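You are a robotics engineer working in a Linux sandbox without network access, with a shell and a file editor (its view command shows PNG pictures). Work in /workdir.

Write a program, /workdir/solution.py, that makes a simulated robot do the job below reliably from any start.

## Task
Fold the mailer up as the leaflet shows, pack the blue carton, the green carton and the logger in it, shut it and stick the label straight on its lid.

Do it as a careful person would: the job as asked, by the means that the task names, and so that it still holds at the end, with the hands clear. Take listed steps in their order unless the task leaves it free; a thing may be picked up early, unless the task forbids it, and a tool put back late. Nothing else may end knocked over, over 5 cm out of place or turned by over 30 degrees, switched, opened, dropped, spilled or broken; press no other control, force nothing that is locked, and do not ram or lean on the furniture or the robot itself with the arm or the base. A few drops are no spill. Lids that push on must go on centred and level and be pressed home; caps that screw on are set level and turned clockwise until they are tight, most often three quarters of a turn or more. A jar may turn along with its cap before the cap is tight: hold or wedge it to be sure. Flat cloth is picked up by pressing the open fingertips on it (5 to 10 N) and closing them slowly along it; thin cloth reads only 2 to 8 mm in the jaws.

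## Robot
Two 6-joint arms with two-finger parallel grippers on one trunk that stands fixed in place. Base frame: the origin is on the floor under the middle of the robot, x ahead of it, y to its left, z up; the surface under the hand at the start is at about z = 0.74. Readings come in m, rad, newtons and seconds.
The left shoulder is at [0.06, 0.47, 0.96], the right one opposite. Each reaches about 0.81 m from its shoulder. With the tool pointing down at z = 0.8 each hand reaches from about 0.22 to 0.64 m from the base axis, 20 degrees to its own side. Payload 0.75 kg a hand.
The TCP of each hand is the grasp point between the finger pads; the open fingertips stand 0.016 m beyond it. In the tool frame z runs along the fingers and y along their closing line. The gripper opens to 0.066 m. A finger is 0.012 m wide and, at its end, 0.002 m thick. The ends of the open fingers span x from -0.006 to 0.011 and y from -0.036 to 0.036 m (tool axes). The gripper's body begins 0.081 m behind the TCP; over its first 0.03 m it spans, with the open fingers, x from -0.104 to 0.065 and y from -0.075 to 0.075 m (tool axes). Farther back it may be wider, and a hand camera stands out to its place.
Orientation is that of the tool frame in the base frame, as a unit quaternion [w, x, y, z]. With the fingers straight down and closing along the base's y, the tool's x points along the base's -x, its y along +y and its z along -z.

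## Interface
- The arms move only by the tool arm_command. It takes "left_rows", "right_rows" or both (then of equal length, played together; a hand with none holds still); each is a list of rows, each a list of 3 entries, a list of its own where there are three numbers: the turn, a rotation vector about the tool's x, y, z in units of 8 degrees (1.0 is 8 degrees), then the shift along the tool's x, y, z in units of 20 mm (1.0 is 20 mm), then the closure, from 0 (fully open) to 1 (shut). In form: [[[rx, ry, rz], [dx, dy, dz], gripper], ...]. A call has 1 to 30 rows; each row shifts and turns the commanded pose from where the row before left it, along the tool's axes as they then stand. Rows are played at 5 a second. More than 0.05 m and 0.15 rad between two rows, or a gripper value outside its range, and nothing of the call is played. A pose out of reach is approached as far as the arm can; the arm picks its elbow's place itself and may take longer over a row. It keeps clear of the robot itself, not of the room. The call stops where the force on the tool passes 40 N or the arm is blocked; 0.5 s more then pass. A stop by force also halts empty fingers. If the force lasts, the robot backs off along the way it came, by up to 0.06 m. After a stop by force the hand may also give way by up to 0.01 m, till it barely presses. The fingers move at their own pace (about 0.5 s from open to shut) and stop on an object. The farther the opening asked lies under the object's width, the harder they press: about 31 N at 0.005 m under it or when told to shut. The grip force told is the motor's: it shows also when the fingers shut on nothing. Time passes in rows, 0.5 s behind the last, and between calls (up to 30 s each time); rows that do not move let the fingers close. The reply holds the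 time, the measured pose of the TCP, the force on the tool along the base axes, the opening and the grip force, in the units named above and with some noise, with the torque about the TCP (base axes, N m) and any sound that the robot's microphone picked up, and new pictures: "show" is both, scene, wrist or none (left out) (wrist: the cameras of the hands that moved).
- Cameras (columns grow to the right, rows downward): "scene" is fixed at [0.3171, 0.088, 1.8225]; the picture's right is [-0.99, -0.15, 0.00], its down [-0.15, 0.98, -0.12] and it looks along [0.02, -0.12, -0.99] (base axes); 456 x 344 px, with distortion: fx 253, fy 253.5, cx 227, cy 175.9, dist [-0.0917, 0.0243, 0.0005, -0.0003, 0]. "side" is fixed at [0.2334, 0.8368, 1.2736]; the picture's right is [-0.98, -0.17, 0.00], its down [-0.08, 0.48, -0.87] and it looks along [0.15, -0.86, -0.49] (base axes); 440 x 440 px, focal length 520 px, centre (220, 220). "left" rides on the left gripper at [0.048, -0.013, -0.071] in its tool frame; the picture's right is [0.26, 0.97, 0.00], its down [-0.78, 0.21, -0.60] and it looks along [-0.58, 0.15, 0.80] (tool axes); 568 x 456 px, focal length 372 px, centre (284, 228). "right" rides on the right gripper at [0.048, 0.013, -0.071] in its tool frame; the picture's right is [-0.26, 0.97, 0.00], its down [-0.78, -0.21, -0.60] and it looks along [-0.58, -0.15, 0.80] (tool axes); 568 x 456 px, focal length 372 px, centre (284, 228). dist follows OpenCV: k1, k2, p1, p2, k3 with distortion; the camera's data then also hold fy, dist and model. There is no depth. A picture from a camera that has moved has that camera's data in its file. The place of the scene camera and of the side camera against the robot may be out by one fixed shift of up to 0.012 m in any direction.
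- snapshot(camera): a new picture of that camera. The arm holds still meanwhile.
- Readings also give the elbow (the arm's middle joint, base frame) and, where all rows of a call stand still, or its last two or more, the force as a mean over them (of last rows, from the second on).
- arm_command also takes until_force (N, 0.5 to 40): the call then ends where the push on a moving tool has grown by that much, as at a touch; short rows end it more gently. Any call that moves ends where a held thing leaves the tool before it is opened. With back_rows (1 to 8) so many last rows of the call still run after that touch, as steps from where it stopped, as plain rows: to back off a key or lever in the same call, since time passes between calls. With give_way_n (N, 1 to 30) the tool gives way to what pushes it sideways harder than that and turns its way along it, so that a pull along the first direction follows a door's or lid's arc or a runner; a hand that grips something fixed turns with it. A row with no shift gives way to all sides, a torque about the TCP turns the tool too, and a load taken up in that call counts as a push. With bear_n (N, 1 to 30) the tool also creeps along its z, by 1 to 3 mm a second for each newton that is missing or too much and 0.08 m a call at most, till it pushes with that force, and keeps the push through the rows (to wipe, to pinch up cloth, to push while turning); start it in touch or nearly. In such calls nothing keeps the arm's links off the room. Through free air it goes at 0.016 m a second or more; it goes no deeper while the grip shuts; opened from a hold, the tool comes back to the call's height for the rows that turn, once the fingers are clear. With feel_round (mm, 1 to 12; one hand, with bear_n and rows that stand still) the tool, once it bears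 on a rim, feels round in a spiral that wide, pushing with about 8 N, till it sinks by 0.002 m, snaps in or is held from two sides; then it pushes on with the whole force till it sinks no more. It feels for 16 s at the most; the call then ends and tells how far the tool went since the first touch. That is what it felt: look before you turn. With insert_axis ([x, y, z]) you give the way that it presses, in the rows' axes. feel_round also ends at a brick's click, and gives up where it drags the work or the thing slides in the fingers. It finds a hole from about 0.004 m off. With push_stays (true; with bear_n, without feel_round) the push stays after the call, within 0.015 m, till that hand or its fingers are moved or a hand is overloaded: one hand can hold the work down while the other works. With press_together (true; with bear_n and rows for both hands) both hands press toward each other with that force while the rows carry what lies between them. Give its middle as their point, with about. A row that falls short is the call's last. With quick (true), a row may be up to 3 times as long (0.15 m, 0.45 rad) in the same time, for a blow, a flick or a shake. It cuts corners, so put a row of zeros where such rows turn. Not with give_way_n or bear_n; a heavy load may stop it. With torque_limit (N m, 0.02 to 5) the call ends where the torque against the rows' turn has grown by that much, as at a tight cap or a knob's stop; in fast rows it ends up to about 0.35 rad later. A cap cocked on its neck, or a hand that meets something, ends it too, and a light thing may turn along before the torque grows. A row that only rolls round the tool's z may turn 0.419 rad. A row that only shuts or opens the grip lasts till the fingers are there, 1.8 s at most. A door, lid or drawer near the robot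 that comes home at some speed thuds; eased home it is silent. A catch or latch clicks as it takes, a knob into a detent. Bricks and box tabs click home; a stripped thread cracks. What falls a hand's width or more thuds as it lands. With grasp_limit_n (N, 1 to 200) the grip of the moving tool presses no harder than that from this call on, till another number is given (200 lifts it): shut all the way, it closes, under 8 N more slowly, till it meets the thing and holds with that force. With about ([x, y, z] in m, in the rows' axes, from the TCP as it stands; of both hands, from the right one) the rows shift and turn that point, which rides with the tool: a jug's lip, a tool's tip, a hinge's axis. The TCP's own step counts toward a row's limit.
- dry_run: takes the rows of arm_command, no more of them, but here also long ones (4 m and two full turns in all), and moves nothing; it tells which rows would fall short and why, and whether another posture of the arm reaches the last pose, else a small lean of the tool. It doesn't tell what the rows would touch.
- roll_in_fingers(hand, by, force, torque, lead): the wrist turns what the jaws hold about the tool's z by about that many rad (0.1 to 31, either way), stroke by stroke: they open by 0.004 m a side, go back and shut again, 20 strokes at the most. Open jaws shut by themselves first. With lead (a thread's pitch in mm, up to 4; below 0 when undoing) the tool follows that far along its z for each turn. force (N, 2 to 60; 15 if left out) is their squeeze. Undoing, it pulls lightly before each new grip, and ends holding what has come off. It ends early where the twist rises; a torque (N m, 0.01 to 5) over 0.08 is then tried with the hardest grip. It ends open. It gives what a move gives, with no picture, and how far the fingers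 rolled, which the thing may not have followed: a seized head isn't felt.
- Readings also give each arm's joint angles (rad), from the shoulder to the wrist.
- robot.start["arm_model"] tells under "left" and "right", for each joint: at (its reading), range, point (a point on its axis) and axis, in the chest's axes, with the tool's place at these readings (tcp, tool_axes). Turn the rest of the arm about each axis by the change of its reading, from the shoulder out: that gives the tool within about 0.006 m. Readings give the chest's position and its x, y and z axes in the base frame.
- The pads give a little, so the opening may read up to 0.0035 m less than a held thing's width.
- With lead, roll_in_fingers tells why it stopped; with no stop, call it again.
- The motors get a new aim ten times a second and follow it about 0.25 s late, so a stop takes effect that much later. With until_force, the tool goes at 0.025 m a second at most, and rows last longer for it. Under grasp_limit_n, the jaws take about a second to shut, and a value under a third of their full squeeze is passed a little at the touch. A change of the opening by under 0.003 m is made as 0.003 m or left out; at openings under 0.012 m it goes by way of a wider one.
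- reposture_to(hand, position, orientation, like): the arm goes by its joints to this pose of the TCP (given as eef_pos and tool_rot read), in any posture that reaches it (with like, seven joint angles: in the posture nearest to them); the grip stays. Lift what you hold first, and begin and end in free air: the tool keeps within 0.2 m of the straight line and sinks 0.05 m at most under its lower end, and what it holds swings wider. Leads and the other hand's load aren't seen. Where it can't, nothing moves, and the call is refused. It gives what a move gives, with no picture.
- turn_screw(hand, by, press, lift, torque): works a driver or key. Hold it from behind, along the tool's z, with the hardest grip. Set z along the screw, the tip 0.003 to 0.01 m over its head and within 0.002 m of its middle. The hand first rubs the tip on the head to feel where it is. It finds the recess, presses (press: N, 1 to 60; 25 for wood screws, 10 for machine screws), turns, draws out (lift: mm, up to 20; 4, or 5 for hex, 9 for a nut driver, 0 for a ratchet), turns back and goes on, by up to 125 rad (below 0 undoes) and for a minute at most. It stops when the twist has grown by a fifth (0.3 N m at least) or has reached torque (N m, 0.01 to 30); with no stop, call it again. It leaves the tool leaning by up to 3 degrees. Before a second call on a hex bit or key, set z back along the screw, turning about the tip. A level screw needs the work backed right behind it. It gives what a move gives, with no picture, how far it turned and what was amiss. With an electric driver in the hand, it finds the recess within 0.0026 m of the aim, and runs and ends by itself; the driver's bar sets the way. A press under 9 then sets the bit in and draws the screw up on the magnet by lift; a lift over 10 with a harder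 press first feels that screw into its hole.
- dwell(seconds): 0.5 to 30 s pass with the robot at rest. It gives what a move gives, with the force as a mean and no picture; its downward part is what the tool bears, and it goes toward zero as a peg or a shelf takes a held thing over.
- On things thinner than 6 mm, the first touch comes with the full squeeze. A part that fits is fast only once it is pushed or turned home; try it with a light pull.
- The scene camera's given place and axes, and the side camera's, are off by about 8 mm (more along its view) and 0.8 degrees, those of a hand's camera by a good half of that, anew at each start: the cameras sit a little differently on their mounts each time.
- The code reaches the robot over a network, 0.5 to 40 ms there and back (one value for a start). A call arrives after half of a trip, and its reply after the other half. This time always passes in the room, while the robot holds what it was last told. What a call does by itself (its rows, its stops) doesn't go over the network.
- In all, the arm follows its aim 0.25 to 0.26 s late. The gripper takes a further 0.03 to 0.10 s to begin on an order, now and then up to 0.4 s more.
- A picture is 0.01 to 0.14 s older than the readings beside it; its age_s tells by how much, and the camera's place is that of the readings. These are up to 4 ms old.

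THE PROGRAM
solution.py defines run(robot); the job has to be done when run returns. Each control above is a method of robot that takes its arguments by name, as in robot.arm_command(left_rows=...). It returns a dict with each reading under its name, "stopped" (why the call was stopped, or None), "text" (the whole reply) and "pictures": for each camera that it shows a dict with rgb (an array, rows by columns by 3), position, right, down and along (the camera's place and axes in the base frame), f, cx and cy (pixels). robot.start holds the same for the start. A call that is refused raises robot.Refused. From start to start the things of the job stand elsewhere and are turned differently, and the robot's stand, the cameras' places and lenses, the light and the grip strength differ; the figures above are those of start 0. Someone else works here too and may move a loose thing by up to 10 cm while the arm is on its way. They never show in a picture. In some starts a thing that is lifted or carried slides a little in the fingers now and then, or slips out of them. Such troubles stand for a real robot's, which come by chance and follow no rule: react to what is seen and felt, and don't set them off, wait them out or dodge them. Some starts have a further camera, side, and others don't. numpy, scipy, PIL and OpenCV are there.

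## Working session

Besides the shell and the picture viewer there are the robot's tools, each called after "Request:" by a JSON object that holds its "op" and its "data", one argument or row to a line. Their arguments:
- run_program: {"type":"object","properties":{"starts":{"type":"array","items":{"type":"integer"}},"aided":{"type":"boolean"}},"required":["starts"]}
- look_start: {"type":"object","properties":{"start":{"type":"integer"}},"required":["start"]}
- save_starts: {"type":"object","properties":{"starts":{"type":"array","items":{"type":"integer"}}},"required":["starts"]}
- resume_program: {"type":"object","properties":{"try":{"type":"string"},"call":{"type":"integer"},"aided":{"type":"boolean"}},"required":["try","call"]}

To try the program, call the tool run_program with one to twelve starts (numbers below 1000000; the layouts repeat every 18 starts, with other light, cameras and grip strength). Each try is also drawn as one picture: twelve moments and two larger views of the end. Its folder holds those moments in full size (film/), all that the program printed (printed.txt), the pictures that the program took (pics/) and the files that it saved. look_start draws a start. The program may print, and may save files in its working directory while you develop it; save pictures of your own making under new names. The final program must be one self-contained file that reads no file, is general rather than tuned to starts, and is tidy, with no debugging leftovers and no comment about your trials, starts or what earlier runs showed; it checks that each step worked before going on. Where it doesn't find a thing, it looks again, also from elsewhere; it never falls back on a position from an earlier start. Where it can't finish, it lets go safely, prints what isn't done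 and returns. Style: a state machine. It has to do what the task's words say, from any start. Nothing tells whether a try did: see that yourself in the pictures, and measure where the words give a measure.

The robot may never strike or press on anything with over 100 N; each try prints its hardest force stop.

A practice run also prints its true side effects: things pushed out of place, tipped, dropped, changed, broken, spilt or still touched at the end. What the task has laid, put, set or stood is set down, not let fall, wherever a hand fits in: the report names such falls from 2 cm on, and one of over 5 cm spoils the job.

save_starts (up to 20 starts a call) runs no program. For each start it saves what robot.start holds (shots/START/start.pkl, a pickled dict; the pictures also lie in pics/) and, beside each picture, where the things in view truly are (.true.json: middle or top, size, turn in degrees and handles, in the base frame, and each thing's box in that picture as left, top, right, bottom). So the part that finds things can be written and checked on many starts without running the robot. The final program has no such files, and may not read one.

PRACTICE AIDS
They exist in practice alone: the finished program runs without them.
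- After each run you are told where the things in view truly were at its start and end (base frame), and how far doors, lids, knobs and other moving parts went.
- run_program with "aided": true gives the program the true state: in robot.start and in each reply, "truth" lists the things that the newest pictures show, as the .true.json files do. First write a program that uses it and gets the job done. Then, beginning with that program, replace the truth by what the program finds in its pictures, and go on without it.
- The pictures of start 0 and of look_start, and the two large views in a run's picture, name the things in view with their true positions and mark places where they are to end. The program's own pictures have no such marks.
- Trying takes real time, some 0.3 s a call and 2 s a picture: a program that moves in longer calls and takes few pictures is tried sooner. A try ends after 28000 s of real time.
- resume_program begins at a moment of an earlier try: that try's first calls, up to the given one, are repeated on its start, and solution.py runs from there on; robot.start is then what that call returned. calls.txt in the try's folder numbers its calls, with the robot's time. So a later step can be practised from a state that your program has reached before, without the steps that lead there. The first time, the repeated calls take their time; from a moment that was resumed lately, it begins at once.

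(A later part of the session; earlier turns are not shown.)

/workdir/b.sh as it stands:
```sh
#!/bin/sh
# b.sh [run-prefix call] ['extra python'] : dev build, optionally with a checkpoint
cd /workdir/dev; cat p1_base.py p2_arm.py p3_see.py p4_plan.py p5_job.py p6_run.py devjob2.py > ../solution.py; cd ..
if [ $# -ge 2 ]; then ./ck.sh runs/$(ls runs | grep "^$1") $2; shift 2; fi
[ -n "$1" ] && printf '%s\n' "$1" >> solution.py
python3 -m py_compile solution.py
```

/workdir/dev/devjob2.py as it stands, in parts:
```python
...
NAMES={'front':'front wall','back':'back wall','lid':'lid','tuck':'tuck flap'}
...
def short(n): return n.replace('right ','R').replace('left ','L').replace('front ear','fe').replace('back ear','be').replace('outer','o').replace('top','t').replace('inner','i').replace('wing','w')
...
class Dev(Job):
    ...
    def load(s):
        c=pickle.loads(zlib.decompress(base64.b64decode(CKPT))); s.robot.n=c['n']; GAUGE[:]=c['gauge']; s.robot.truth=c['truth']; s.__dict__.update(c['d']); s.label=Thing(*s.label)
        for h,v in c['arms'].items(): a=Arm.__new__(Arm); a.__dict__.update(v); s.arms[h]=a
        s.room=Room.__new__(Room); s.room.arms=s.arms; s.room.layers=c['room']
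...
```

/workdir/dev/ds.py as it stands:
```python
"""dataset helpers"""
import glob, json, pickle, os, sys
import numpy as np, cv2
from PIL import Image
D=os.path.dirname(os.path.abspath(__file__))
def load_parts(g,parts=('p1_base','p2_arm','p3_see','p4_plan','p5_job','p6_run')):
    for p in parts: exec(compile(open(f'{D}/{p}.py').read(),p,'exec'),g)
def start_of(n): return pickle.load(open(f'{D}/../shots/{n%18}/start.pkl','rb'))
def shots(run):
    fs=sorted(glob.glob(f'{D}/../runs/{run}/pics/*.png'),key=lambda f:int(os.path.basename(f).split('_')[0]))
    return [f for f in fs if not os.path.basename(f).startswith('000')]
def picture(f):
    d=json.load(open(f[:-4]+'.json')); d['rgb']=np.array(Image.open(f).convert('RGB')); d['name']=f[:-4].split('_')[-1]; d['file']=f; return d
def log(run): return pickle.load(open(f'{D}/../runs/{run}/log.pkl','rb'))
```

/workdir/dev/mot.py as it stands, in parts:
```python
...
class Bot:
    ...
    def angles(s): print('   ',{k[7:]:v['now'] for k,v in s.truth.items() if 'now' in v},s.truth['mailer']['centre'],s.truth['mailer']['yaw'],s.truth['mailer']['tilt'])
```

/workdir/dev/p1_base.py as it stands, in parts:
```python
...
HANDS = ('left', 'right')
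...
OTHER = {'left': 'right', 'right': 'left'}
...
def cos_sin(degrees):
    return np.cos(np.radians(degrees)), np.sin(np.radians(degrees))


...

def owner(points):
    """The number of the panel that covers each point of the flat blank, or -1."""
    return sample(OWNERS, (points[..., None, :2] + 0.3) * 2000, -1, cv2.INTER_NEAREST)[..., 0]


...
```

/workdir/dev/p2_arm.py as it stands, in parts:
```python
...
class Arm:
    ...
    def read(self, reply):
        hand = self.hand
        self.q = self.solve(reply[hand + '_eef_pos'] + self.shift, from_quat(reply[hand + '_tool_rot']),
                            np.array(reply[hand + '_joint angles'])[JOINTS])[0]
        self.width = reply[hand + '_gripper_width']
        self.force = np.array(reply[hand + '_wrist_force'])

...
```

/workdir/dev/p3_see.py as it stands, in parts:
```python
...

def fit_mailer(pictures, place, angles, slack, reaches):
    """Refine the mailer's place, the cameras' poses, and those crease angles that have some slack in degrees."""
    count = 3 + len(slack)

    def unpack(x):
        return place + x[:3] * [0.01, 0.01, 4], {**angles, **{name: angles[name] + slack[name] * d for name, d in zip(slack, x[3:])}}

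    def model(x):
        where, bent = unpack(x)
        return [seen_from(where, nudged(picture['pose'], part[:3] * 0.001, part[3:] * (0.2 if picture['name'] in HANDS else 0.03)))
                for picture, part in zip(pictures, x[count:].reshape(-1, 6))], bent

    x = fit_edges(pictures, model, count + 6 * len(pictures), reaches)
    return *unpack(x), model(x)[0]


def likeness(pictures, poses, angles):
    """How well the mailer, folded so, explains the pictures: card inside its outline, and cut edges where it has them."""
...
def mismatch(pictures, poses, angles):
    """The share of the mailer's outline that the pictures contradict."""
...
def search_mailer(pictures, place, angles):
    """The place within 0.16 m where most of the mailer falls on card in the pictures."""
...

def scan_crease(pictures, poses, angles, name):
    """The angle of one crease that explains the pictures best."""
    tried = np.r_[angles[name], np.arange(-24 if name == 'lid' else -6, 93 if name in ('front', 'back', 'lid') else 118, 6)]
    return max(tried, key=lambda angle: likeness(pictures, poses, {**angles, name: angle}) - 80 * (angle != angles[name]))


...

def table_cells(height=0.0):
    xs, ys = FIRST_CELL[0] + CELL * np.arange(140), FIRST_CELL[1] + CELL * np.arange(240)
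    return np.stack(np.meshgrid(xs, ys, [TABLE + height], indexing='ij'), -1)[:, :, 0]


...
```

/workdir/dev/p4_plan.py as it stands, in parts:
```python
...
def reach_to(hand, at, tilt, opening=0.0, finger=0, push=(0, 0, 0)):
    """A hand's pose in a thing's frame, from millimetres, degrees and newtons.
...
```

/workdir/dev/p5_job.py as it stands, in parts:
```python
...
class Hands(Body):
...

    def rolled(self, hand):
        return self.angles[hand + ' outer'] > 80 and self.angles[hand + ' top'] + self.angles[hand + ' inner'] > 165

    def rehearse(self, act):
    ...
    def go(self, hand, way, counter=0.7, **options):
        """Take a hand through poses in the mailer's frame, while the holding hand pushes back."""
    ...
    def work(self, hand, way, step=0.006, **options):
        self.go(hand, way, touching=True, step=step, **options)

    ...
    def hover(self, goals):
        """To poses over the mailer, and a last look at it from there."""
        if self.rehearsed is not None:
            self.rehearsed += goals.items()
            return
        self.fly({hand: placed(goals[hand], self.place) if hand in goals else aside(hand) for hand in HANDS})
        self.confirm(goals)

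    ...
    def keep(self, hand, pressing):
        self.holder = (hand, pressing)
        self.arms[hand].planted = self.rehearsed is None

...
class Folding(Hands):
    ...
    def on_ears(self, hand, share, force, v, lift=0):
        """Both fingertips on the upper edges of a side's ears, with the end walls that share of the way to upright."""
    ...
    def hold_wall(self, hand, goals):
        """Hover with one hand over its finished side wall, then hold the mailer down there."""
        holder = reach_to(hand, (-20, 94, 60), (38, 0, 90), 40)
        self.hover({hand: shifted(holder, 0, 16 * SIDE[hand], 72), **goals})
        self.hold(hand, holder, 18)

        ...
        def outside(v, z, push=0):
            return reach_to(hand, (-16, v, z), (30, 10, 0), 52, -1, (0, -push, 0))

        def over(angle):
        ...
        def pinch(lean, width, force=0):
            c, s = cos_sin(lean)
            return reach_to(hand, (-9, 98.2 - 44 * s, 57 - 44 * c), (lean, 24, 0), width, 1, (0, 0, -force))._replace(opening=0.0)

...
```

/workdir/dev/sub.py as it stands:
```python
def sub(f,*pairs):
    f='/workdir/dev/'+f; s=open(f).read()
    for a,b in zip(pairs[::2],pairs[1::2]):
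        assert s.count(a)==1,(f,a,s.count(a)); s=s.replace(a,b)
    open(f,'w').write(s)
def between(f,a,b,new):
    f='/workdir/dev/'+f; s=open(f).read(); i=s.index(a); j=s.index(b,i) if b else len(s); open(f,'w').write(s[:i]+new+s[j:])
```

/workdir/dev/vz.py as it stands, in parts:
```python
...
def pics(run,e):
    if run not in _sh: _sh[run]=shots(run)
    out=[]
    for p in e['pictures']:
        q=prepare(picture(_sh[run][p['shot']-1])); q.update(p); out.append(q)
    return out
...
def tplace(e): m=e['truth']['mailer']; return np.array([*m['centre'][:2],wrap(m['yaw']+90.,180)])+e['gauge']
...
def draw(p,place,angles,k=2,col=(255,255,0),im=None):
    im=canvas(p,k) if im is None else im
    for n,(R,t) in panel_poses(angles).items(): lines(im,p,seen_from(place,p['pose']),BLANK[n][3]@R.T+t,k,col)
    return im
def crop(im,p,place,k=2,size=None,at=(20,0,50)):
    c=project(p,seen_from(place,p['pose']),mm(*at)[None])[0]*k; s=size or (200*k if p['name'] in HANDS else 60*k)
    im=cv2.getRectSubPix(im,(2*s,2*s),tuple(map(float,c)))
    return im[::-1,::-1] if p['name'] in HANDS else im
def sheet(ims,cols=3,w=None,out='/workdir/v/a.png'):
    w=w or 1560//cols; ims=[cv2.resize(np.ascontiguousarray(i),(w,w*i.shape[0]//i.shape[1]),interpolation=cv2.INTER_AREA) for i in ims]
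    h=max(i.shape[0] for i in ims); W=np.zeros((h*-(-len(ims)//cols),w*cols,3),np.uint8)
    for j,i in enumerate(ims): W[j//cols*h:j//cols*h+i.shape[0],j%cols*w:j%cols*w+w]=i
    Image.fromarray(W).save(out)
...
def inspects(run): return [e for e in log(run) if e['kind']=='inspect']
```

```bash
cd /workdir; cat dev/t47.py dev/vz.py; ls runs | tail -22; df -h /workdir | tail -1
```

```text
from vz import *
import time
RES={'pry the front wall':{'front':17},'raise the front wall':{'front':76},'pry the tuck flap':{'tuck':14},'raise the back wall':{'back':77},'bend the tuck flap':{'tuck':52,'lid':-10},
     'shut the lid':{'lid':90,'tuck':88}}
for h in HANDS:
    RES.update({f'pry the {h} side flap':{h+' inner':15},f'raise the {h} side wall':{h+' outer':43},f'roll the {h} inner wall in':{h+' outer':90,h+' inner':98,h+' top':82},f'fold the {h} wing in':{h+' wing':85}})
    for w in ('back','front'): RES[f'fold the {h} {w} ear in']={f'{h} {w} ear':79}
def rolled(a,h): return a[h+' outer']>80 and a[h+' top']+a[h+' inner']>165
rows=[]; out={}
for run in sys.argv[1:]:
    L=log(run); a={n:0. for n in NAMES}; prev=None; T=0
    for i,e in enumerate(L):
        if e['kind']!='inspect': continue
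        moved=i+1<len(L) and (L[i+1]['state'],L[i+1]['attempt'])==(e['state'],e['attempt'])
        exp={} if moved else dict(RES.get(e['state'],{}))
        guess={**a,**exp}; fixed={}
        for h in HANDS:
            if rolled(a,h): fixed.update({h+' outer':90,h+' top':86,h+' inner':94,h+' back ear':90,h+' front ear':90})
        if a['lid']>85: fixed.update({'tuck':88,'left wing':89,'right wing':89,'lid':90})
        a.update(fixed)
        P=pics(run,e); t0=time.time()
        where,b,mis=find_mailer(P,e['place'],a,exp,[n for n in a if n not in fixed]); dt=time.time()-t0; T+=dt
        t=tangles(e); d=(where-tplace(e))*[1000,1000,1]; a=b; rows.append(d); out[run,e['n']]=(where,b)
        bad=[n for n in t if abs(b[n]-t[n])>(3 if n in('front','back','lid') else 6) and not any(rolled(b,h) and n.startswith(h) and 'wing' not in n for h in HANDS)]
        if bad or mis>0.05 or np.abs(d).max()>1.8 or dt>1.5: print(run[-2:],e['n'],(e['state'] or '')[:26],'M' if moved else '',d,'mis %.2f'%mis,'%.1fs'%dt,' '.join(f'{short(n)}={t[n]:.0f}>{b[n]:.0f}' for n in bad))
    print(run,'time %.0f'%T)
r=np.array(rows); print(len(r),r.mean(0),r.std(0)); pickle.dump(out,open(f'/tmp/t47_{sys.argv[1]}.pkl','wb'))
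"""vision dev helpers"""
import sys; sys.path.insert(0,'/workdir/dev')
from ds import *
load_parts(globals()); exec(open('/workdir/dev/devjob2.py').read())
_sh={}
def pics(run,e):
    if run not in _sh: _sh[run]=shots(run)
    out=[]
    for p in e['pictures']:
        q=prepare(picture(_sh[run][p['shot']-1])); q.update(p); out.append(q)
    return out
def tangles(e): return {k:e['truth']['mailer '+v]['now'] for k,v in NAMES.items()}
def tplace(e): m=e['truth']['mailer']; return np.array([*m['centre'][:2],wrap(m['yaw']+90.,180)])+e['gauge']
def tthing(e,n): t=e['truth'][n]; return Thing(np.array(t['centre'])+e['gauge'],rot(Z,t['yaw']))
def canvas(p,k=2,gain=1.4): return cv2.resize(np.clip(p['rgb']*gain,0,255).astype(np.uint8),None,fx=k,fy=k,interpolation=cv2.INTER_CUBIC)
def lines(im,p,pose,P,k=2,col=(255,255,0),closed=True):
    P=np.vstack([np.linspace(a,b,6) for a,b in zip(P,np.roll(P,-1,0))][:None if closed else -1])
    cv2.polylines(im,[np.round(((project(p,pose,P)+.5)*k-.5)*8).astype(np.int32)],closed,col,1,cv2.LINE_AA,3)
def draw(p,place,angles,k=2,col=(255,255,0),im=None):
    im=canvas(p,k) if im is None else im
    for n,(R,t) in panel_poses(angles).items(): lines(im,p,seen_from(place,p['pose']),BLANK[n][3]@R.T+t,k,col)
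    return im
def crop(im,p,place,k=2,size=None,at=(20,0,50)):
    c=project(p,seen_from(place,p['pose']),mm(*at)[None])[0]*k; s=size or (200*k if p['name'] in HANDS else 60*k)
    im=cv2.getRectSubPix(im,(2*s,2*s),tuple(map(float,c)))
    return im[::-1,::-1] if p['name'] in HANDS else im
def sheet(ims,cols=3,w=None,out='/workdir/v/a.png'):
    w=w or 1560//cols; ims=[cv2.resize(np.ascontiguousarray(i),(w,w*i.shape[0]//i.shape[1]),interpolation=cv2.INTER_AREA) for i in ims]
    h=max(i.shape[0] for i in ims); W=np.zeros((h*-(-len(ims)//cols),w*cols,3),np.uint8)
    for j,i in enumerate(ims): W[j//cols*h:j//cols*h+i.shape[0],j%cols*w:j%cols*w+w]=i
    Image.fromarray(W).save(out)
def fangles(e):
    """truth angles mended by the panels' centres"""
    a=tangles(e); pl=tplace(e); R=rot(Z,pl[2]); out=dict(a)
    for n in NAMES:
        t=e['truth']['mailer '+NAMES[n]]; c=(np.array(t['centre'])+e['gauge']-origin(pl))@R
        o=BLANK[n][3]; mid=(o.min(0)+o.max(0))/2
        def err(x): P=panel_poses({**out,n:x})[n]; return np.linalg.norm(P[0]@mid+P[1]-c)
        if 'top' in n or 'mailer '+NAMES[n] not in e['fresh']: continue
        xs=np.arange(-10,140,1.); es=[err(x) for x in xs]
        if err(out[n])>min(es)+0.0035: out[n]=xs[np.argmin(es)]
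    return out
def inspects(run): return [e for e in log(run) if e['kind']=='inspect']
069_start12
069_start5
069_start8
069_start9
070_start18
070_start19
070_start20
070_start22
070_start23
070_start24
070_start26
070_start27
070_start28
070_start30
070_start32
070_start33
071_start20
071_start21
071_start24
071_start25
071_start29
071_start33
/dev/vda        252G  3.9G   78G   5% /
```

```bash
cd /workdir; cat dev/sub.py; cat ck.sh; cat > /tmp/e.py <<'EOF'
exec(open('/workdir/dev/sub.py').read())
f='/workdir/dev/p5_job.py'
between(f,"    def on_ears(","    def hold_wall(",'''    def on_ears(self, hand, share, force, v, lift=0):
        """Both fingertips on the upper edges of a side's ears, with the end walls that share of the way to upright."""
        tips = []
        for sign, wall, along, upright in ((-1, 'front', 44, 89), (1, 'back', 35, 90.5)):
            c, s = cos_sin(upright + (share - 1) * (upright - self.angles[wall] if share < 1 else -1))
            height = 37 + (49.6 - along) * 0.596
            tips.append(np.array([sign * (54 + height * c - along * s), 1.4 + height * s + along * c]))
        (u, z), span = (tips[0] + tips[1]) / 2, tips[1] - tips[0]
        return reach_to(hand, (u, v, z + lift), (20, 0, -90, np.degrees(np.arctan2(span[1], span[0]))),
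                        np.linalg.norm(span) - 2, 0, (0, -0.15 * force, -force))

''')
EOF
grep -n "roll" runs/071_start24/files/out.txt runs/071_start24/out.txt 2>/dev/null | head; ls runs/071_start24 | head -30
```

```text
def sub(f,*pairs):
    f='/workdir/dev/'+f; s=open(f).read()
    for a,b in zip(pairs[::2],pairs[1::2]):
        assert s.count(a)==1,(f,a,s.count(a)); s=s.replace(a,b)
    open(f,'w').write(s)
def between(f,a,b,new):
    f='/workdir/dev/'+f; s=open(f).read(); i=s.index(a); j=s.index(b,i) if b else len(s); open(f,'w').write(s[:i]+new+s[j:])
#!/bin/sh
# ck.sh runs/xxx N : embed checkpoint in solution.py
python3 -c "
import base64,zlib,sys
open('/workdir/solution.py','a').write('\nCKPT=%r\n'%base64.b64encode(zlib.compress(open('/workdir/$1/ck_$2.pkl','rb').read())).decode())"
runs/071_start24/out.txt:45:301 roll the left inner wall in
runs/071_start24/out.txt:64:<run_path>.Trouble: roll the left inner wall in
calls.txt
ck_106.pkl
ck_132.pkl
ck_167.pkl
ck_193.pkl
ck_208.pkl
ck_234.pkl
ck_249.pkl
ck_275.pkl
ck_30.pkl
ck_301.pkl
ck_45.pkl
ck_60.pkl
ck_91.pkl
film
film.png
log.pkl
out.txt
pics
printed.txt
solution.py
```

```bash
cd /workdir; cat > /tmp/e.py <<'EOF'
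exec(open('/workdir/dev/sub.py').read())
f='p5_job.py'
between(f,"    def on_ears(","    def hold_wall(",'''    def hold_ears(self, hand, goals):
        """Hover with one hand over a side's ears, then press on their upper edges till the end walls are nearly upright."""
        def on_ears(angles, force, v, lift=0):
            tips = []
            for sign, angle, along in zip((-1, 1), angles, (44, 35)):
                c, s = cos_sin(angle)
                height = 37 + (49.6 - along) * 0.596
                tips.append(np.array([sign * (54 + height * c - along * s), 1.4 + height * s + along * c]))
            (u, z), span = (tips[0] + tips[1]) / 2, tips[1] - tips[0]
            return reach_to(hand, (u, v, z + lift), (20, 0, -90, np.degrees(np.arctan2(span[1], span[0]))),
                            np.linalg.norm(span) - 2, 0, (0, -0.15 * force, -force))

        start, upright = np.array([self.angles['front'], self.angles['back']]), np.array([90, 91.5])
        self.hover({hand: on_ears(start, 0, 99, 70), **goals})
        self.go(hand, [on_ears(start, 0, 99, 8)])
        self.work(hand, [on_ears(start + (upright - start) * share, force, v) for share, force, v in (
            (0, 3, 99), (0, 4, 86), (0.1, 10, 86), (0.4, 15, 86), (0.8, 18, 86), (1, 18, 86))], step=0.003, rest=1)
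        eased = on_ears(upright - 3.5, 18, 86)
        self.work(hand, [eased], step=0.02, rest=1)
        self.keep(hand, eased)

''')
between(f,"        if self.rolled(other):\n            self.hold_wall","        self.work(hand, [pinch(-10, 12)]",'''        def behind(v, z, lean, push=0):
            return reach_to(hand, (-16, v, z), (lean, 17, 0), 66, 1, (0, -push, 0))

        hooked = self.angles[hand + ' top'] + self.angles[hand + ' inner']
        hold = self.hold_wall if self.rolled(other) else self.hold_ears
        if hooked < 50:
            hold(other, {hand: outside(190, 120)})
            self.go(hand, [outside(190, 100), outside(185, 62)])
            self.work(hand, [outside(150, 90), outside(125, 94, 2)], step=0.008)
        else:
            hold(other, {hand: behind(165, 100, 40)})
            self.go(hand, [behind(165, 50, 40), behind(150, 30, 40)])
            self.work(hand, [behind(128, 35, 40, 2), behind(112, 42, 33, 3), behind(99, 45, 25, 3)])
        first = 0 if hooked < 50 else 80
        self.work(hand, [over(a) for a in (0, 15, 30, 45, *range(60, 161, 10)) if a >= first], counter=0.6)
''')
EOF
python3 /tmp/e.py; sed -n 45,66p runs/071_start24/out.txt; ./b.sh 071_start24 301 "UNTIL='roll the right inner wall in'; PEEK=('roll',); TAIL=30"; cat runs/071_start24/calls.txt | sed -n 299,304p
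```

```text
301 roll the left inner wall in
  drag [460. -10. -20.]
      308 l front=81 back=70 Lbe=77 Lfe=80 Lo=42 Lt=0 Li=15 Rbe=79 Rfe=79 Ro=42 Rt=1 Ri=17 | [-1.  1.  1.] 0 l[-58.6  44.9  33.8][4.1 0.1 0.6] w2 r[-255.6  207.2  248.4][ 0.8  1.6 -1.6] w66
      313 l front=76 back=70 Lbe=77 Lfe=80 Lo=42 Lt=0 Li=15 Rbe=79 Rfe=79 Ro=42 Rt=1 Ri=17 | [-5.   0.1  2. ] 0 l[-60.8  43.6  33.9][ 2.  -1.3  0.7] w30 r[-218.   320.8  248.2][ 1.   1.6 -1.8] w66
  [318] front=76 Lbe=77 | [455.   -9.9 -18. ] 
      327 r front=92 back=88 Lbe=77 Lfe=80 Lo=42 Lt=0 Li=15 Rbe=106 Rfe=102 Ro=42 Rt=1 Ri=17 | [0. 0. 0.] 0 l[-18.7 215.4 102.4][-2.6  2.  -4.1] w52 r[ 4.6 82.8 44.6][ 0.1 -3.2 -1.2] w28
      332 l front=92 back=88 Lbe=77 Lfe=89 Lo=69 Lt=3 Li=18 Rbe=108 Rfe=103 Ro=42 Rt=1 Ri=17 | [0. 0. 0.] 0 l[-16.6 144.1  81.9][-0.6 -4.2  1.4] w52 r[ 4.6 82.3 44.4][ 0.  -3.6 -1.4] w28
      336 l front=92 back=88 Lbe=90 Lfe=90 Lo=90 Lt=65 Li=92 Rbe=107 Rfe=102 Ro=42 Rt=1 Ri=17 | [ 0.  0. -1.] 0 l[-10.8  83.9  22.1][-1.9 -4.6  2.8] w31 r[ 4.3 83.3 44.8][-0.2 -2.7 -0.9] w29
      340 l front=92 back=88 Lbe=90 Lfe=90 Lo=90 Lt=62 Li=118 Rbe=109 Rfe=104 Ro=42 Rt=1 Ri=17 | [ 0. -2. -1.] 0 l[-9.7 90.8 21.7][-0.9 -7.8  9.3] w10 r[ 4.4 83.6 44.7][-0.2 -2.4 -1. ] w30
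      344 l front=92 back=88 Lbe=90 Lfe=90 Lo=90 Lt=63 Li=117 Rbe=108 Rfe=104 Ro=42 Rt=1 Ri=17 | [-1. -2. -1.] 0 l[-10.   91.7  21. ][ -1.2 -11.1   8.1] w11 r[ 4.5 83.9 44.6][-0.1 -2.  -1.2] w29
      348 l front=92 back=88 Lbe=90 Lfe=90 Lo=90 Lt=57 Li=114 Rbe=108 Rfe=104 Ro=42 Rt=1 Ri=17 | [-1. -2.  0.] 0 l[-7.2 94.1 25.2][ 1.4 -9.1 12.2] w30 r[ 4.3 84.  44.7][-0.3 -2.  -1.1] w29
      353 r front=76 back=88 Lbe=77 Lfe=80 Lo=51 Lt=34 Li=67 Rbe=107 Rfe=79 Ro=42 Rt=1 Ri=17 | [-2.  0.  1.] 0 l[-39.1  87.3  77.8][-1.6 -0.7  2.7] w30 r[ -5.8 108.1 122.1][-0.2 -1.8 -0.7] w31
  [358] back=88 Lo=51 Lt=34 Li=67 Rbe=107 | [453.   -9.9 -17. ] 
Traceback (most recent call last):
  File "solution.py", line 1604, in run2
    if state.name not in SKIP: job.achieve(state)
                               ~~~~~~~~~~~^^^^^^^
  File "solution.py", line 1502, in achieve
    raise Trouble(state.name)
<run_path>.Trouble: roll the left inner wall in

calls 358 real 831 s
299 590.2 s snapshot
300 590.2 s snapshot
301 590.2 s snapshot
302 594.0 s arm_command
303 594.0 s snapshot
304 595.6 s arm_command
```

Request:
{"op": "resume_program", "data": {
  "try": "071_start24",
  "call": 301,
  "aided": true
}}

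```text
start 24: the program ran to its end; ended at 664 s after 70 calls; force stops 0; side effects: none; picture: runs/072_start24/film.png
truly, at the start (base frame, m): mailer middle [0.331, 0.071, 0.741], turned -90.0 degrees; blue carton middle [0.397, 0.484, 0.763], turned 32.0 degrees; mailer inside top [0.335, 0.071, 0.743], turned -90.0 degrees; green carton middle [0.436, 0.42, 0.758], turned 32.0 degrees; logger middle [0.474, 0.359, 0.757], turned 32.0 degrees; label middle [0.39, -0.273, 0.815], turned -80.0 degrees; mailer right front ear middle [0.25, -0.044, 0.741], turned to -0.0 degrees (shut 90.0, open 0.0); mailer right outer wall middle [0.33, -0.052, 0.741], turned to -0.0 degrees (shut 90.0, open 0.0); mailer right wall top middle [0.33, -0.083, 0.741], turned to 0.0 degrees (shut 90.0, open 0.0); mailer front wall middle [0.249, 0.072, 0.741], turned to -0.0 degrees (shut 90.0, open 0.0); mailer right inner wall middle [0.33, -0.113, 0.741], turned to 0.0 degrees (shut 90.0, open 0.0); mailer right back ear middle [0.41, -0.045, 0.741], turned to 0.0 degrees (shut 90.0, open 0.0); mailer back wall middle [0.412, 0.071, 0.741], turned to -0.0 degrees (shut 90.0, open 0.0); sample board middle [0.436, 0.42, 0.744], turned 32.0 degrees; mailer left inner wall middle [0.332, 0.256, 0.741], turned to 0.0 degrees (shut 90.0, open 0.0); mailer right lid wing middle [0.492, -0.034, 0.741], turned to 0.0 degrees (shut 90.0, open 0.0)
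truly, at the end (base frame, m): mailer middle [0.452, -0.012, 0.741], turned -106.0 degrees; blue carton middle [0.397, 0.484, 0.763], turned 32.0 degrees; mailer inside top [0.456, -0.014, 0.743], turned -106.0 degrees; green carton middle [0.436, 0.42, 0.758], turned 32.0 degrees; logger middle [0.474, 0.359, 0.757], turned 32.0 degrees; label middle [0.39, -0.273, 0.815], turned -80.0 degrees; mailer tuck flap middle [0.507, -0.028, 0.925], turned to 14.7 degrees (shut 90.0, open 0.0); mailer right inner wall middle [0.41, -0.163, 0.806], turned to 16.9 degrees (shut 90.0, open 0.0); mailer right lid wing middle [0.481, -0.129, 0.85], turned to -1.3 degrees (shut 90.0, open 0.0); mailer left lid wing middle [0.537, 0.072, 0.85], turned to 0.2 degrees (shut 90.0, open 0.0); mailer left wall top middle [0.477, 0.077, 0.797], turned to 84.2 degrees (shut 90.0, open 0.0); mailer right wall top middle [0.414, -0.147, 0.78], turned to 0.7 degrees (shut 90.0, open 0.0); label feeder middle [0.427, -0.266, 0.777], turned -80.0 degrees; mailer left front ear middle [0.448, 0.085, 0.768], turned to 89.5 degrees (shut 90.0, open 0.0); mailer lid middle [0.509, -0.028, 0.849], turned to -0.9 degrees (shut 90.0, open 0.0); mailer left inner wall middle [0.476, 0.073, 0.77], turned to 95.0 degrees (shut 90.0, open 0.0)
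truly, parts that move: mailer right front ear turns from 90 (shut) to 0 (open) degrees: -0 at the start, -0 to 137 on the way, 107.8 at the end; mailer right outer wall turns from 90 (shut) to 0 (open) degrees: -0 at the start, -1.9 to 81.2 on the way, 41.7 at the end; mailer right wall top turns from 90 (shut) to 0 (open) degrees: 0 at the start, -5.4 to 9.8 on the way, 0.7 at the end; mailer front wall turns from 90 (shut) to 0 (open) degrees: -0 at the start, -0 to 130.3 on the way, 90.3 at the end; mailer right inner wall turns from 90 (shut) to 0 (open) degrees: 0 at the start, 0 to 40.1 on the way, 16.9 at the end; mailer right back ear turns from 90 (shut) to 0 (open) degrees: 0 at the start, -1.7 to 135.8 on the way, 111.5 at the end; mailer back wall turns from 90 (shut) to 0 (open) degrees: -0 at the start, -0 to 91 on the way, 87.9 at the end; mailer left inner wall turns from 90 (shut) to 0 (open) degrees: 0 at the start, 0 to 107.4 on the way, 95 at the end
301 roll the left inner wall in
  drag [460. -10. -20.]
      308 l front=81 back=70 Lbe=77 Lfe=80 Lo=42 Lt=0 Li=15 Rbe=79 Rfe=79 Ro=42 Rt=1 Ri=17 | [-1.  2.  1.] 0 l[-60.   43.8  35.1][ 2.8 -1.1  1.9] w2 r[-255.8  207.5  248. ][ 0.6  1.8 -2. ] w66
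      313 l front=76 back=70 Lbe=77 Lfe=80 Lo=42 Lt=0 Li=15 Rbe=79 Rfe=79 Ro=42 Rt=1 Ri=17 | [-4.   1.1  2. ] 0 l[-61.2  44.1  33.4][ 1.6 -0.9  0.2] w30 r[-217.7  320.9  247.7][ 1.3  1.7 -2.3] w66
  [318] front=76 Lbe=77 | [456.   -8.9 -18. ] 
      327 r front=93 back=91 Lbe=77 Lfe=80 Lo=42 Lt=0 Li=15 Rbe=106 Rfe=103 Ro=42 Rt=1 Ri=17 | [0. 0. 0.] 0 l[-19.  215.4 102.4][-3.   2.1 -4.1] w52 r[ 3.9 84.  42.7][ 0.1 -2.  -1.3] w24
      331 r front=89 back=87 Lbe=77 Lfe=80 Lo=42 Lt=0 Li=15 Rbe=106 Rfe=103 Ro=42 Rt=1 Ri=17 | [0. 0. 0.] 0 l[-19.  215.4 102.1][-3.   2.1 -4.4] w52 r[ 4.2 84.  45.4][ 0.2 -2.  -0.9] w30
      336 l front=89 back=87 Lbe=77 Lfe=88 Lo=69 Lt=3 Li=18 Rbe=107 Rfe=103 Ro=42 Rt=1 Ri=17 | [-1.  0.  0.] 0 l[-19.6 143.7  78.5][-3.4 -4.7 -2. ] w52 r[ 4.1 83.7 45.4][ 0.2 -2.3 -0.9] w30
      340 l front=89 back=87 Lbe=89 Lfe=89 Lo=89 Lt=98 Li=60 Rbe=110 Rfe=106 Ro=42 Rt=1 Ri=17 | [-1. -3.  0.] 0 l[-11.3  82.8  21.8][-2.3 -5.7  2.5] w31 r[ 4.2 83.9 44.9][ 0.2 -2.2 -1.4] w30
      344 l front=89 back=87 Lbe=90 Lfe=90 Lo=90 Lt=73 Li=107 Rbe=110 Rfe=106 Ro=42 Rt=1 Ri=17 | [-1. -4. -1.] 0 l[-10.   89.   23.1][-1.3 -9.5 10.6] w10 r[ 4.4 84.5 45.1][ 0.4 -1.6 -1.2] w30
   > 345 heard: click, click
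      348 l front=89 back=87 Lbe=90 Lfe=90 Lo=90 Lt=80 Li=100 Rbe=110 Rfe=106 Ro=42 Rt=1 Ri=17 | [-1. -4. -1.] 0 l[-9.7 90.  22.1][ -1.  -13.1   9.1] w12 r[ 4.1 84.7 45.1][ 0.1 -1.4 -1.2] w30
      352 l front=89 back=87 Lbe=90 Lfe=90 Lo=90 Lt=80 Li=100 Rbe=111 Rfe=107 Ro=42 Rt=1 Ri=17 | [-1. -4. -1.] 0 l[-5.9 97.3 24.2][ 2.8 -5.9 11.2] w30 r[ 3.9 84.2 45.1][-0.1 -1.8 -1.2] w30
      357 r front=90 back=87 Lbe=90 Lfe=90 Lo=90 Lt=80 Li=99 Rbe=112 Rfe=108 Ro=42 Rt=1 Ri=17 | [-4. -3.  2.] 0 l[-38.3  85.5  75.7][-0.9 -2.5  0.6] w30 r[ -2.  108.3 123.2][ 1.8 -1.6 -0.4] w31
  [362] front=90 back=87 Lbe=90 Lfe=90 Lo=90 Lt=80 Li=99 Rbe=112 Rfe=108 | [452.  -11.9 -16. ] 
362 lock the left side wall
  [371] Lt=84 Li=95 | [452.  -11.9 -16. ] 
371 roll the right inner wall in
calls 371 real 117 s
```

```bash
cd /workdir
cat > /tmp/e.py <<'EOF'
exec(open('/workdir/dev/sub.py').read())
between('p3_see.py',"def scan_crease(","def table_cells(",'''def loose_creases(angles):
    """The creases that are free to give a little, and whose angles the pictures show."""
    held = {'tuck', 'left wing', 'right wing'} if angles['lid'] > 75 else set()
    for hand in HANDS:
        parts = ('top', 'inner', 'outer', 'front ear', 'back ear')
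        held |= {f'{hand} {part}' for part in parts[:5 if rolled(angles, hand) else 2 if angles[hand + ' outer'] > 20 else 1]}
    return [name for name in angles if name not in held]


def find_mailer(pictures, place, angles, outcomes):
    """The mailer's place and crease angles, and the mismatch that remains.

    outcomes lists the changes that the last act may have made to the angles, the intended one first.
    """
    def refine(place, start):
        start = {**angles, **start}
        place, start, poses = fit_mailer(pictures, place, start, [name for name in loose_creases(start) if name in outcomes[0]], (20, 12, 6))
        tried = [start] + [{**angles, **outcome} for outcome in outcomes[1:]]
        best = max(tried, key=lambda bent: likeness(pictures, poses, bent) + 150 * (bent is start))
        place, best, poses = fit_mailer(pictures, place, best, loose_creases(best), (9, 5, 3, 3))
        return place, best, mismatch(pictures, poses, best), likeness(pictures, poses, best)

    fits = [refine(place, outcomes[0])]
    if fits[0][2] > 0.06:
        fits += [refine(start, guess) for guess in ([outcomes[0], {}] if outcomes[0] else [{}])
                 for start in (place, search_mailer(pictures, place, {**angles, **guess}))]
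    return max(fits, key=lambda fit: fit[3])[:3]


''')
between('p3_see.py',"def fit_mailer(","    def model(x):",'''def fit_mailer(pictures, place, angles, creases, reaches):
    """Refine the mailer's place, the angles of these creases and the cameras' poses."""
    count = 3 + len(creases)

    def unpack(x):
        return place + x[:3] * [0.01, 0.01, 4], {**angles, **{name: angles[name] + 5 * d for name, d in zip(creases, x[3:])}}

''')
sub('p1_base.py',"def owner(points):",'''def rolled(angles, hand):
    return angles[hand + ' outer'] > 80 and angles[hand + ' top'] + angles[hand + ' inner'] > 165


def owner(points):''')
sub('p5_job.py','''    def rolled(self, hand):
        return self.angles[hand + ' outer'] > 80 and self.angles[hand + ' top'] + self.angles[hand + ' inner'] > 165
''','''    def rolled(self, hand):
        return rolled(self.angles, hand)
''')
EOF
python3 /tmp/e.py; cat > dev/t47.py <<'EOF'
from vz import *
import time
def sweep(name,expected,last=92): return [{name:expected}]+[{name:a} for a in range(0,last,6)]
RES={'pry the front wall':sweep('front',17),'raise the front wall':sweep('front',76),'pry the tuck flap':sweep('tuck',14,60),'raise the back wall':sweep('back',77),
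     'bend the tuck flap':[{'tuck':52,'lid':-10}]+[{'lid':a,'tuck':b} for a in range(-24,25,8) for b in range(10,91,10)],
     'shut the lid':[{'lid':90,'tuck':88,'left wing':89,'right wing':89}]+[{'lid':a,'tuck':b} for a in range(-20,85,7) for b in (55,70,85)]}
for h in HANDS:
    o=OTHER[h]
    RES.update({f'pry the {h} side flap':sweep(h+' inner',15,50),f'raise the {h} side wall':sweep(h+' outer',43),f'fold the {h} wing in':sweep(h+' wing',85,118),
      f'roll the {h} inner wall in':[{h+' outer':90,h+' inner':96,h+' top':84,h+' front ear':90,h+' back ear':90,'front':88,'back':88,**({o+' front ear':104,o+' back ear':104} if h=='left' else {})}]+
         [{h+' outer':a,h+' top':b,h+' inner':b} for a in range(30,91,10) for b in range(0,76,7)]})
    for w in ('back','front'): RES[f'fold the {h} {w} ear in']=sweep(f'{h} {w} ear',79,118)
def tangles(e): return {k:e['truth']['mailer '+v]['now'] for k,v in NAMES.items() if 'mailer '+v in e['truth']}
if __name__=='__main__':
  rows=[]; out={}
  for run in sys.argv[1:]:
    L=log(run); a={n:0. for n in NAMES}; prev=None; T=0
    for i,e in enumerate(L):
        if e['kind']!='inspect': continue
        moved=i+1<len(L) and (L[i+1]['state'],L[i+1]['attempt'])==(e['state'],e['attempt'])
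        P=pics(run,e); t0=time.time()
        where,b,mis=find_mailer(P,e['place'],a,[{}] if moved else RES.get(e['state'],[{}])); dt=time.time()-t0; T+=dt
        t=tangles(e); d=(where-tplace(e))*[1000,1000,1]; a=b; rows.append(d); out[run,e['n']]=(where,b)
        bad=[n for n in t if abs(b[n]-t[n])>(4 if n in('front','back','lid') else 8) and not any(rolled(b,h) and rolled(t,h) and n.startswith(h) and 'wing' not in n for h in HANDS)]
        new=[n for n in bad if n not in (prev or ())]; prev=bad
        if new or mis>0.06 or np.abs(d).max()>2: print(run[-2:],e['n'],(e['state'] or '')[:22],'M' if moved else '',d,'%.2f'%mis,' '.join(f'{short(n)}={t[n]:.0f}>{b[n]:.0f}' for n in new))
    print(run,'time %.0f'%T)
  r=np.array(rows); print(len(r),r.mean(0),r.std(0)); pickle.dump(out,open(f'/tmp/t47_{sys.argv[1]}.pkl','wb'))
EOF
cd dev; (python3 t47.py 070_start18 070_start19 070_start22 > /tmp/o1 2>&1 &  python3 t47.py 070_start26 070_start27 070_start28 > /tmp/o2 2>&1; wait); cat /tmp/o1 /tmp/o2 | cut -c1-150
```

```text
18 201 raise the back wall  [-0.2  0.6  0.4] 0.02 back=36>76
18 326 raise the right side w  [-0.3  0.   0.1] 0.03 Rbe=87>79
18 352 raise the left side wa  [-0.8  1.2  0.3] 0.02 Lo=84>45
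18 370 roll the left inner wa  [ 0.2  1.6 -0. ] 0.02 back=87>81
18 581 shut the lid  [-1.1  0.5  0.2] 0.03 lid=92>82
070_start18 time 17
19 232 raise the back wall  [ 1.1 -0.1  0.2] 0.02 lid=1>6
19 410 roll the right inner w  [-0.1  0.  -0.2] 0.08 
19 419 lock the right side wa  [-0.2  0.4 -0.3] 0.07 
19 524 fold the left wing in  [0.6 0.5 0.2] 0.08 
19 579 shut the lid M [ 2.3  0.4 -0.1] 0.02 
19 595 shut the lid  [0.2 0.8 0.5] 0.04 lid=91>85
19 624 stick the label on  [ 0.1 -0.1  0.5] 0.09 
19 643 smooth the label  [ 0.2 -0.1  0.5] 0.10 
070_start19 time 23
22 301 raise the back wall M [-0.1 -0.9 -0.5] 0.02 front=78>83
22 325 raise the back wall  [-3.1  0.1 -0.1] 0.03 Lfe=-1>7
22 366 fold the left front ea  [-0.3 -1.  -0.2] 0.01 front=76>80
22 477 roll the left inner wa  [ 0.3  0.3 -0.3] 0.02 back=90>81
22 486 lock the left side wal  [-0.4  0.3 -0.2] 0.03 Rbe=108>98
22 523 lock the right side wa  [-0.5  0.3  0.4] 0.06 
22 691 shut the lid  [-0.6  0.1  0.2] 0.06 lid=91>86
22 720 stick the label on  [-0.3  0.2  0.1] 0.09 
22 739 smooth the label  [-0.8 -0.4  0.1] 0.09 
070_start22 time 17
132 [-0.  0. -0.] [0.6 0.6 0.3]
26 346 roll the left inner wa  [-0.1  0.8 -0.4] 0.02 back=90>80 Rbe=111>101 Rfe=84>103
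26 630 stick the label on  [ 0.4 -0.2  0.3] 0.10 
26 649 smooth the label  [ 0.  -0.3  0.3] 0.12 
070_start26 time 18
27 280 raise the right side w  [-0.5 -0.1 -0.1] 0.02 Rbe=87>78 Ro=85>46
27 336 roll the left inner wa  [-0.8  0.4 -0.2] 0.02 back=88>81
27 345 lock the left side wal  [-1.3 -0.3 -0.2] 0.02 Rbe=108>100
27 356 roll the right inner w M [-1.2 -0.5 -0.1] 0.02 Rfe=83>93
27 382 lock the right side wa  [-0.8 -0.2 -0.3] 0.11 
27 405 pack the blue carton  [-1.2  0.5 -0.3] 0.11 
27 428 pack the green carton  [-1.  -0.3 -0.1] 0.11 
27 451 pack the logger  [-0.7  0.1 -0.2] 0.08 
27 539 shut the lid  [-0.  -0.3 -0.3] 0.01 lid=91>85
27 568 stick the label on  [ 0.5 -0.5 -0.4] 0.06 
27 587 smooth the label  [ 0.4 -0.4 -0.4] 0.06 
070_start27 time 17
28 180 raise the back wall M [ 0.6 -1.4 -0.2] 0.04 front=75>80
28 204 raise the back wall  [-0.2 -0.5 -0.7] 0.02 back=34>76
28 316 raise the right side w  [-0.5 -1.5 -0.3] 0.02 Rbe=87>79
28 342 raise the left side wa  [-1.5 -0.8 -0.5] 0.02 Lo=85>48
28 372 roll the left inner wa  [-0.6 -0.5  0.1] 0.02 back=88>82 Rfe=86>104
28 392 roll the right inner w M [-1.  -1.  -0.3] 0.04 Rbe=107>98
28 585 shut the lid  [-0.  -0.2  0.1] 0.03 lid=91>85
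28 614 stick the label on  [ 0.1 -0.9  0.1] 0.09 
28 633 smooth the label  [ 0.1 -0.9  0.1] 0.10 
070_start28 time 15
118 [-0.3 -0.4 -0.2] [0.5 0.5 0.3]
```

```bash
cd /workdir/dev; cat > t48.py <<'EOF'
from vz import *
o={**pickle.load(open('/tmp/t47_070_start18.pkl','rb')),**pickle.load(open('/tmp/t47_070_start26.pkl','rb'))}
ims=[]
for run,n in (('070_start18',370),('070_start18',581),('070_start27',382)):
    e=[e for e in inspects(run) if e['n']==n][0]; P=pics(run,e); where,b=o[run,n]; t=tangles(e)
    print(run,n,' '.join(f'{short(k)}={t[k]:.0f}>{b[k]:.0f}' for k in ('front','back','lid','tuck','left wing','right wing')))
    for p in P: ims.append(crop(draw(p,where,b),p,where,size=(280 if p['name'] in HANDS else 90)))
sheet(ims,3)
EOF
python3 t48.py
```

```text
070_start18 370 front=91>92 back=87>81 lid=0>1 tuck=16>20 Lw=0>2 Rw=-2>-1
070_start18 581 front=89>90 back=89>91 lid=92>82 tuck=88>88 Lw=89>89 Rw=89>89
070_start27 382 front=89>90 back=89>88 lid=-1>0 tuck=14>14 Lw=0>1 Rw=-1>-2
```

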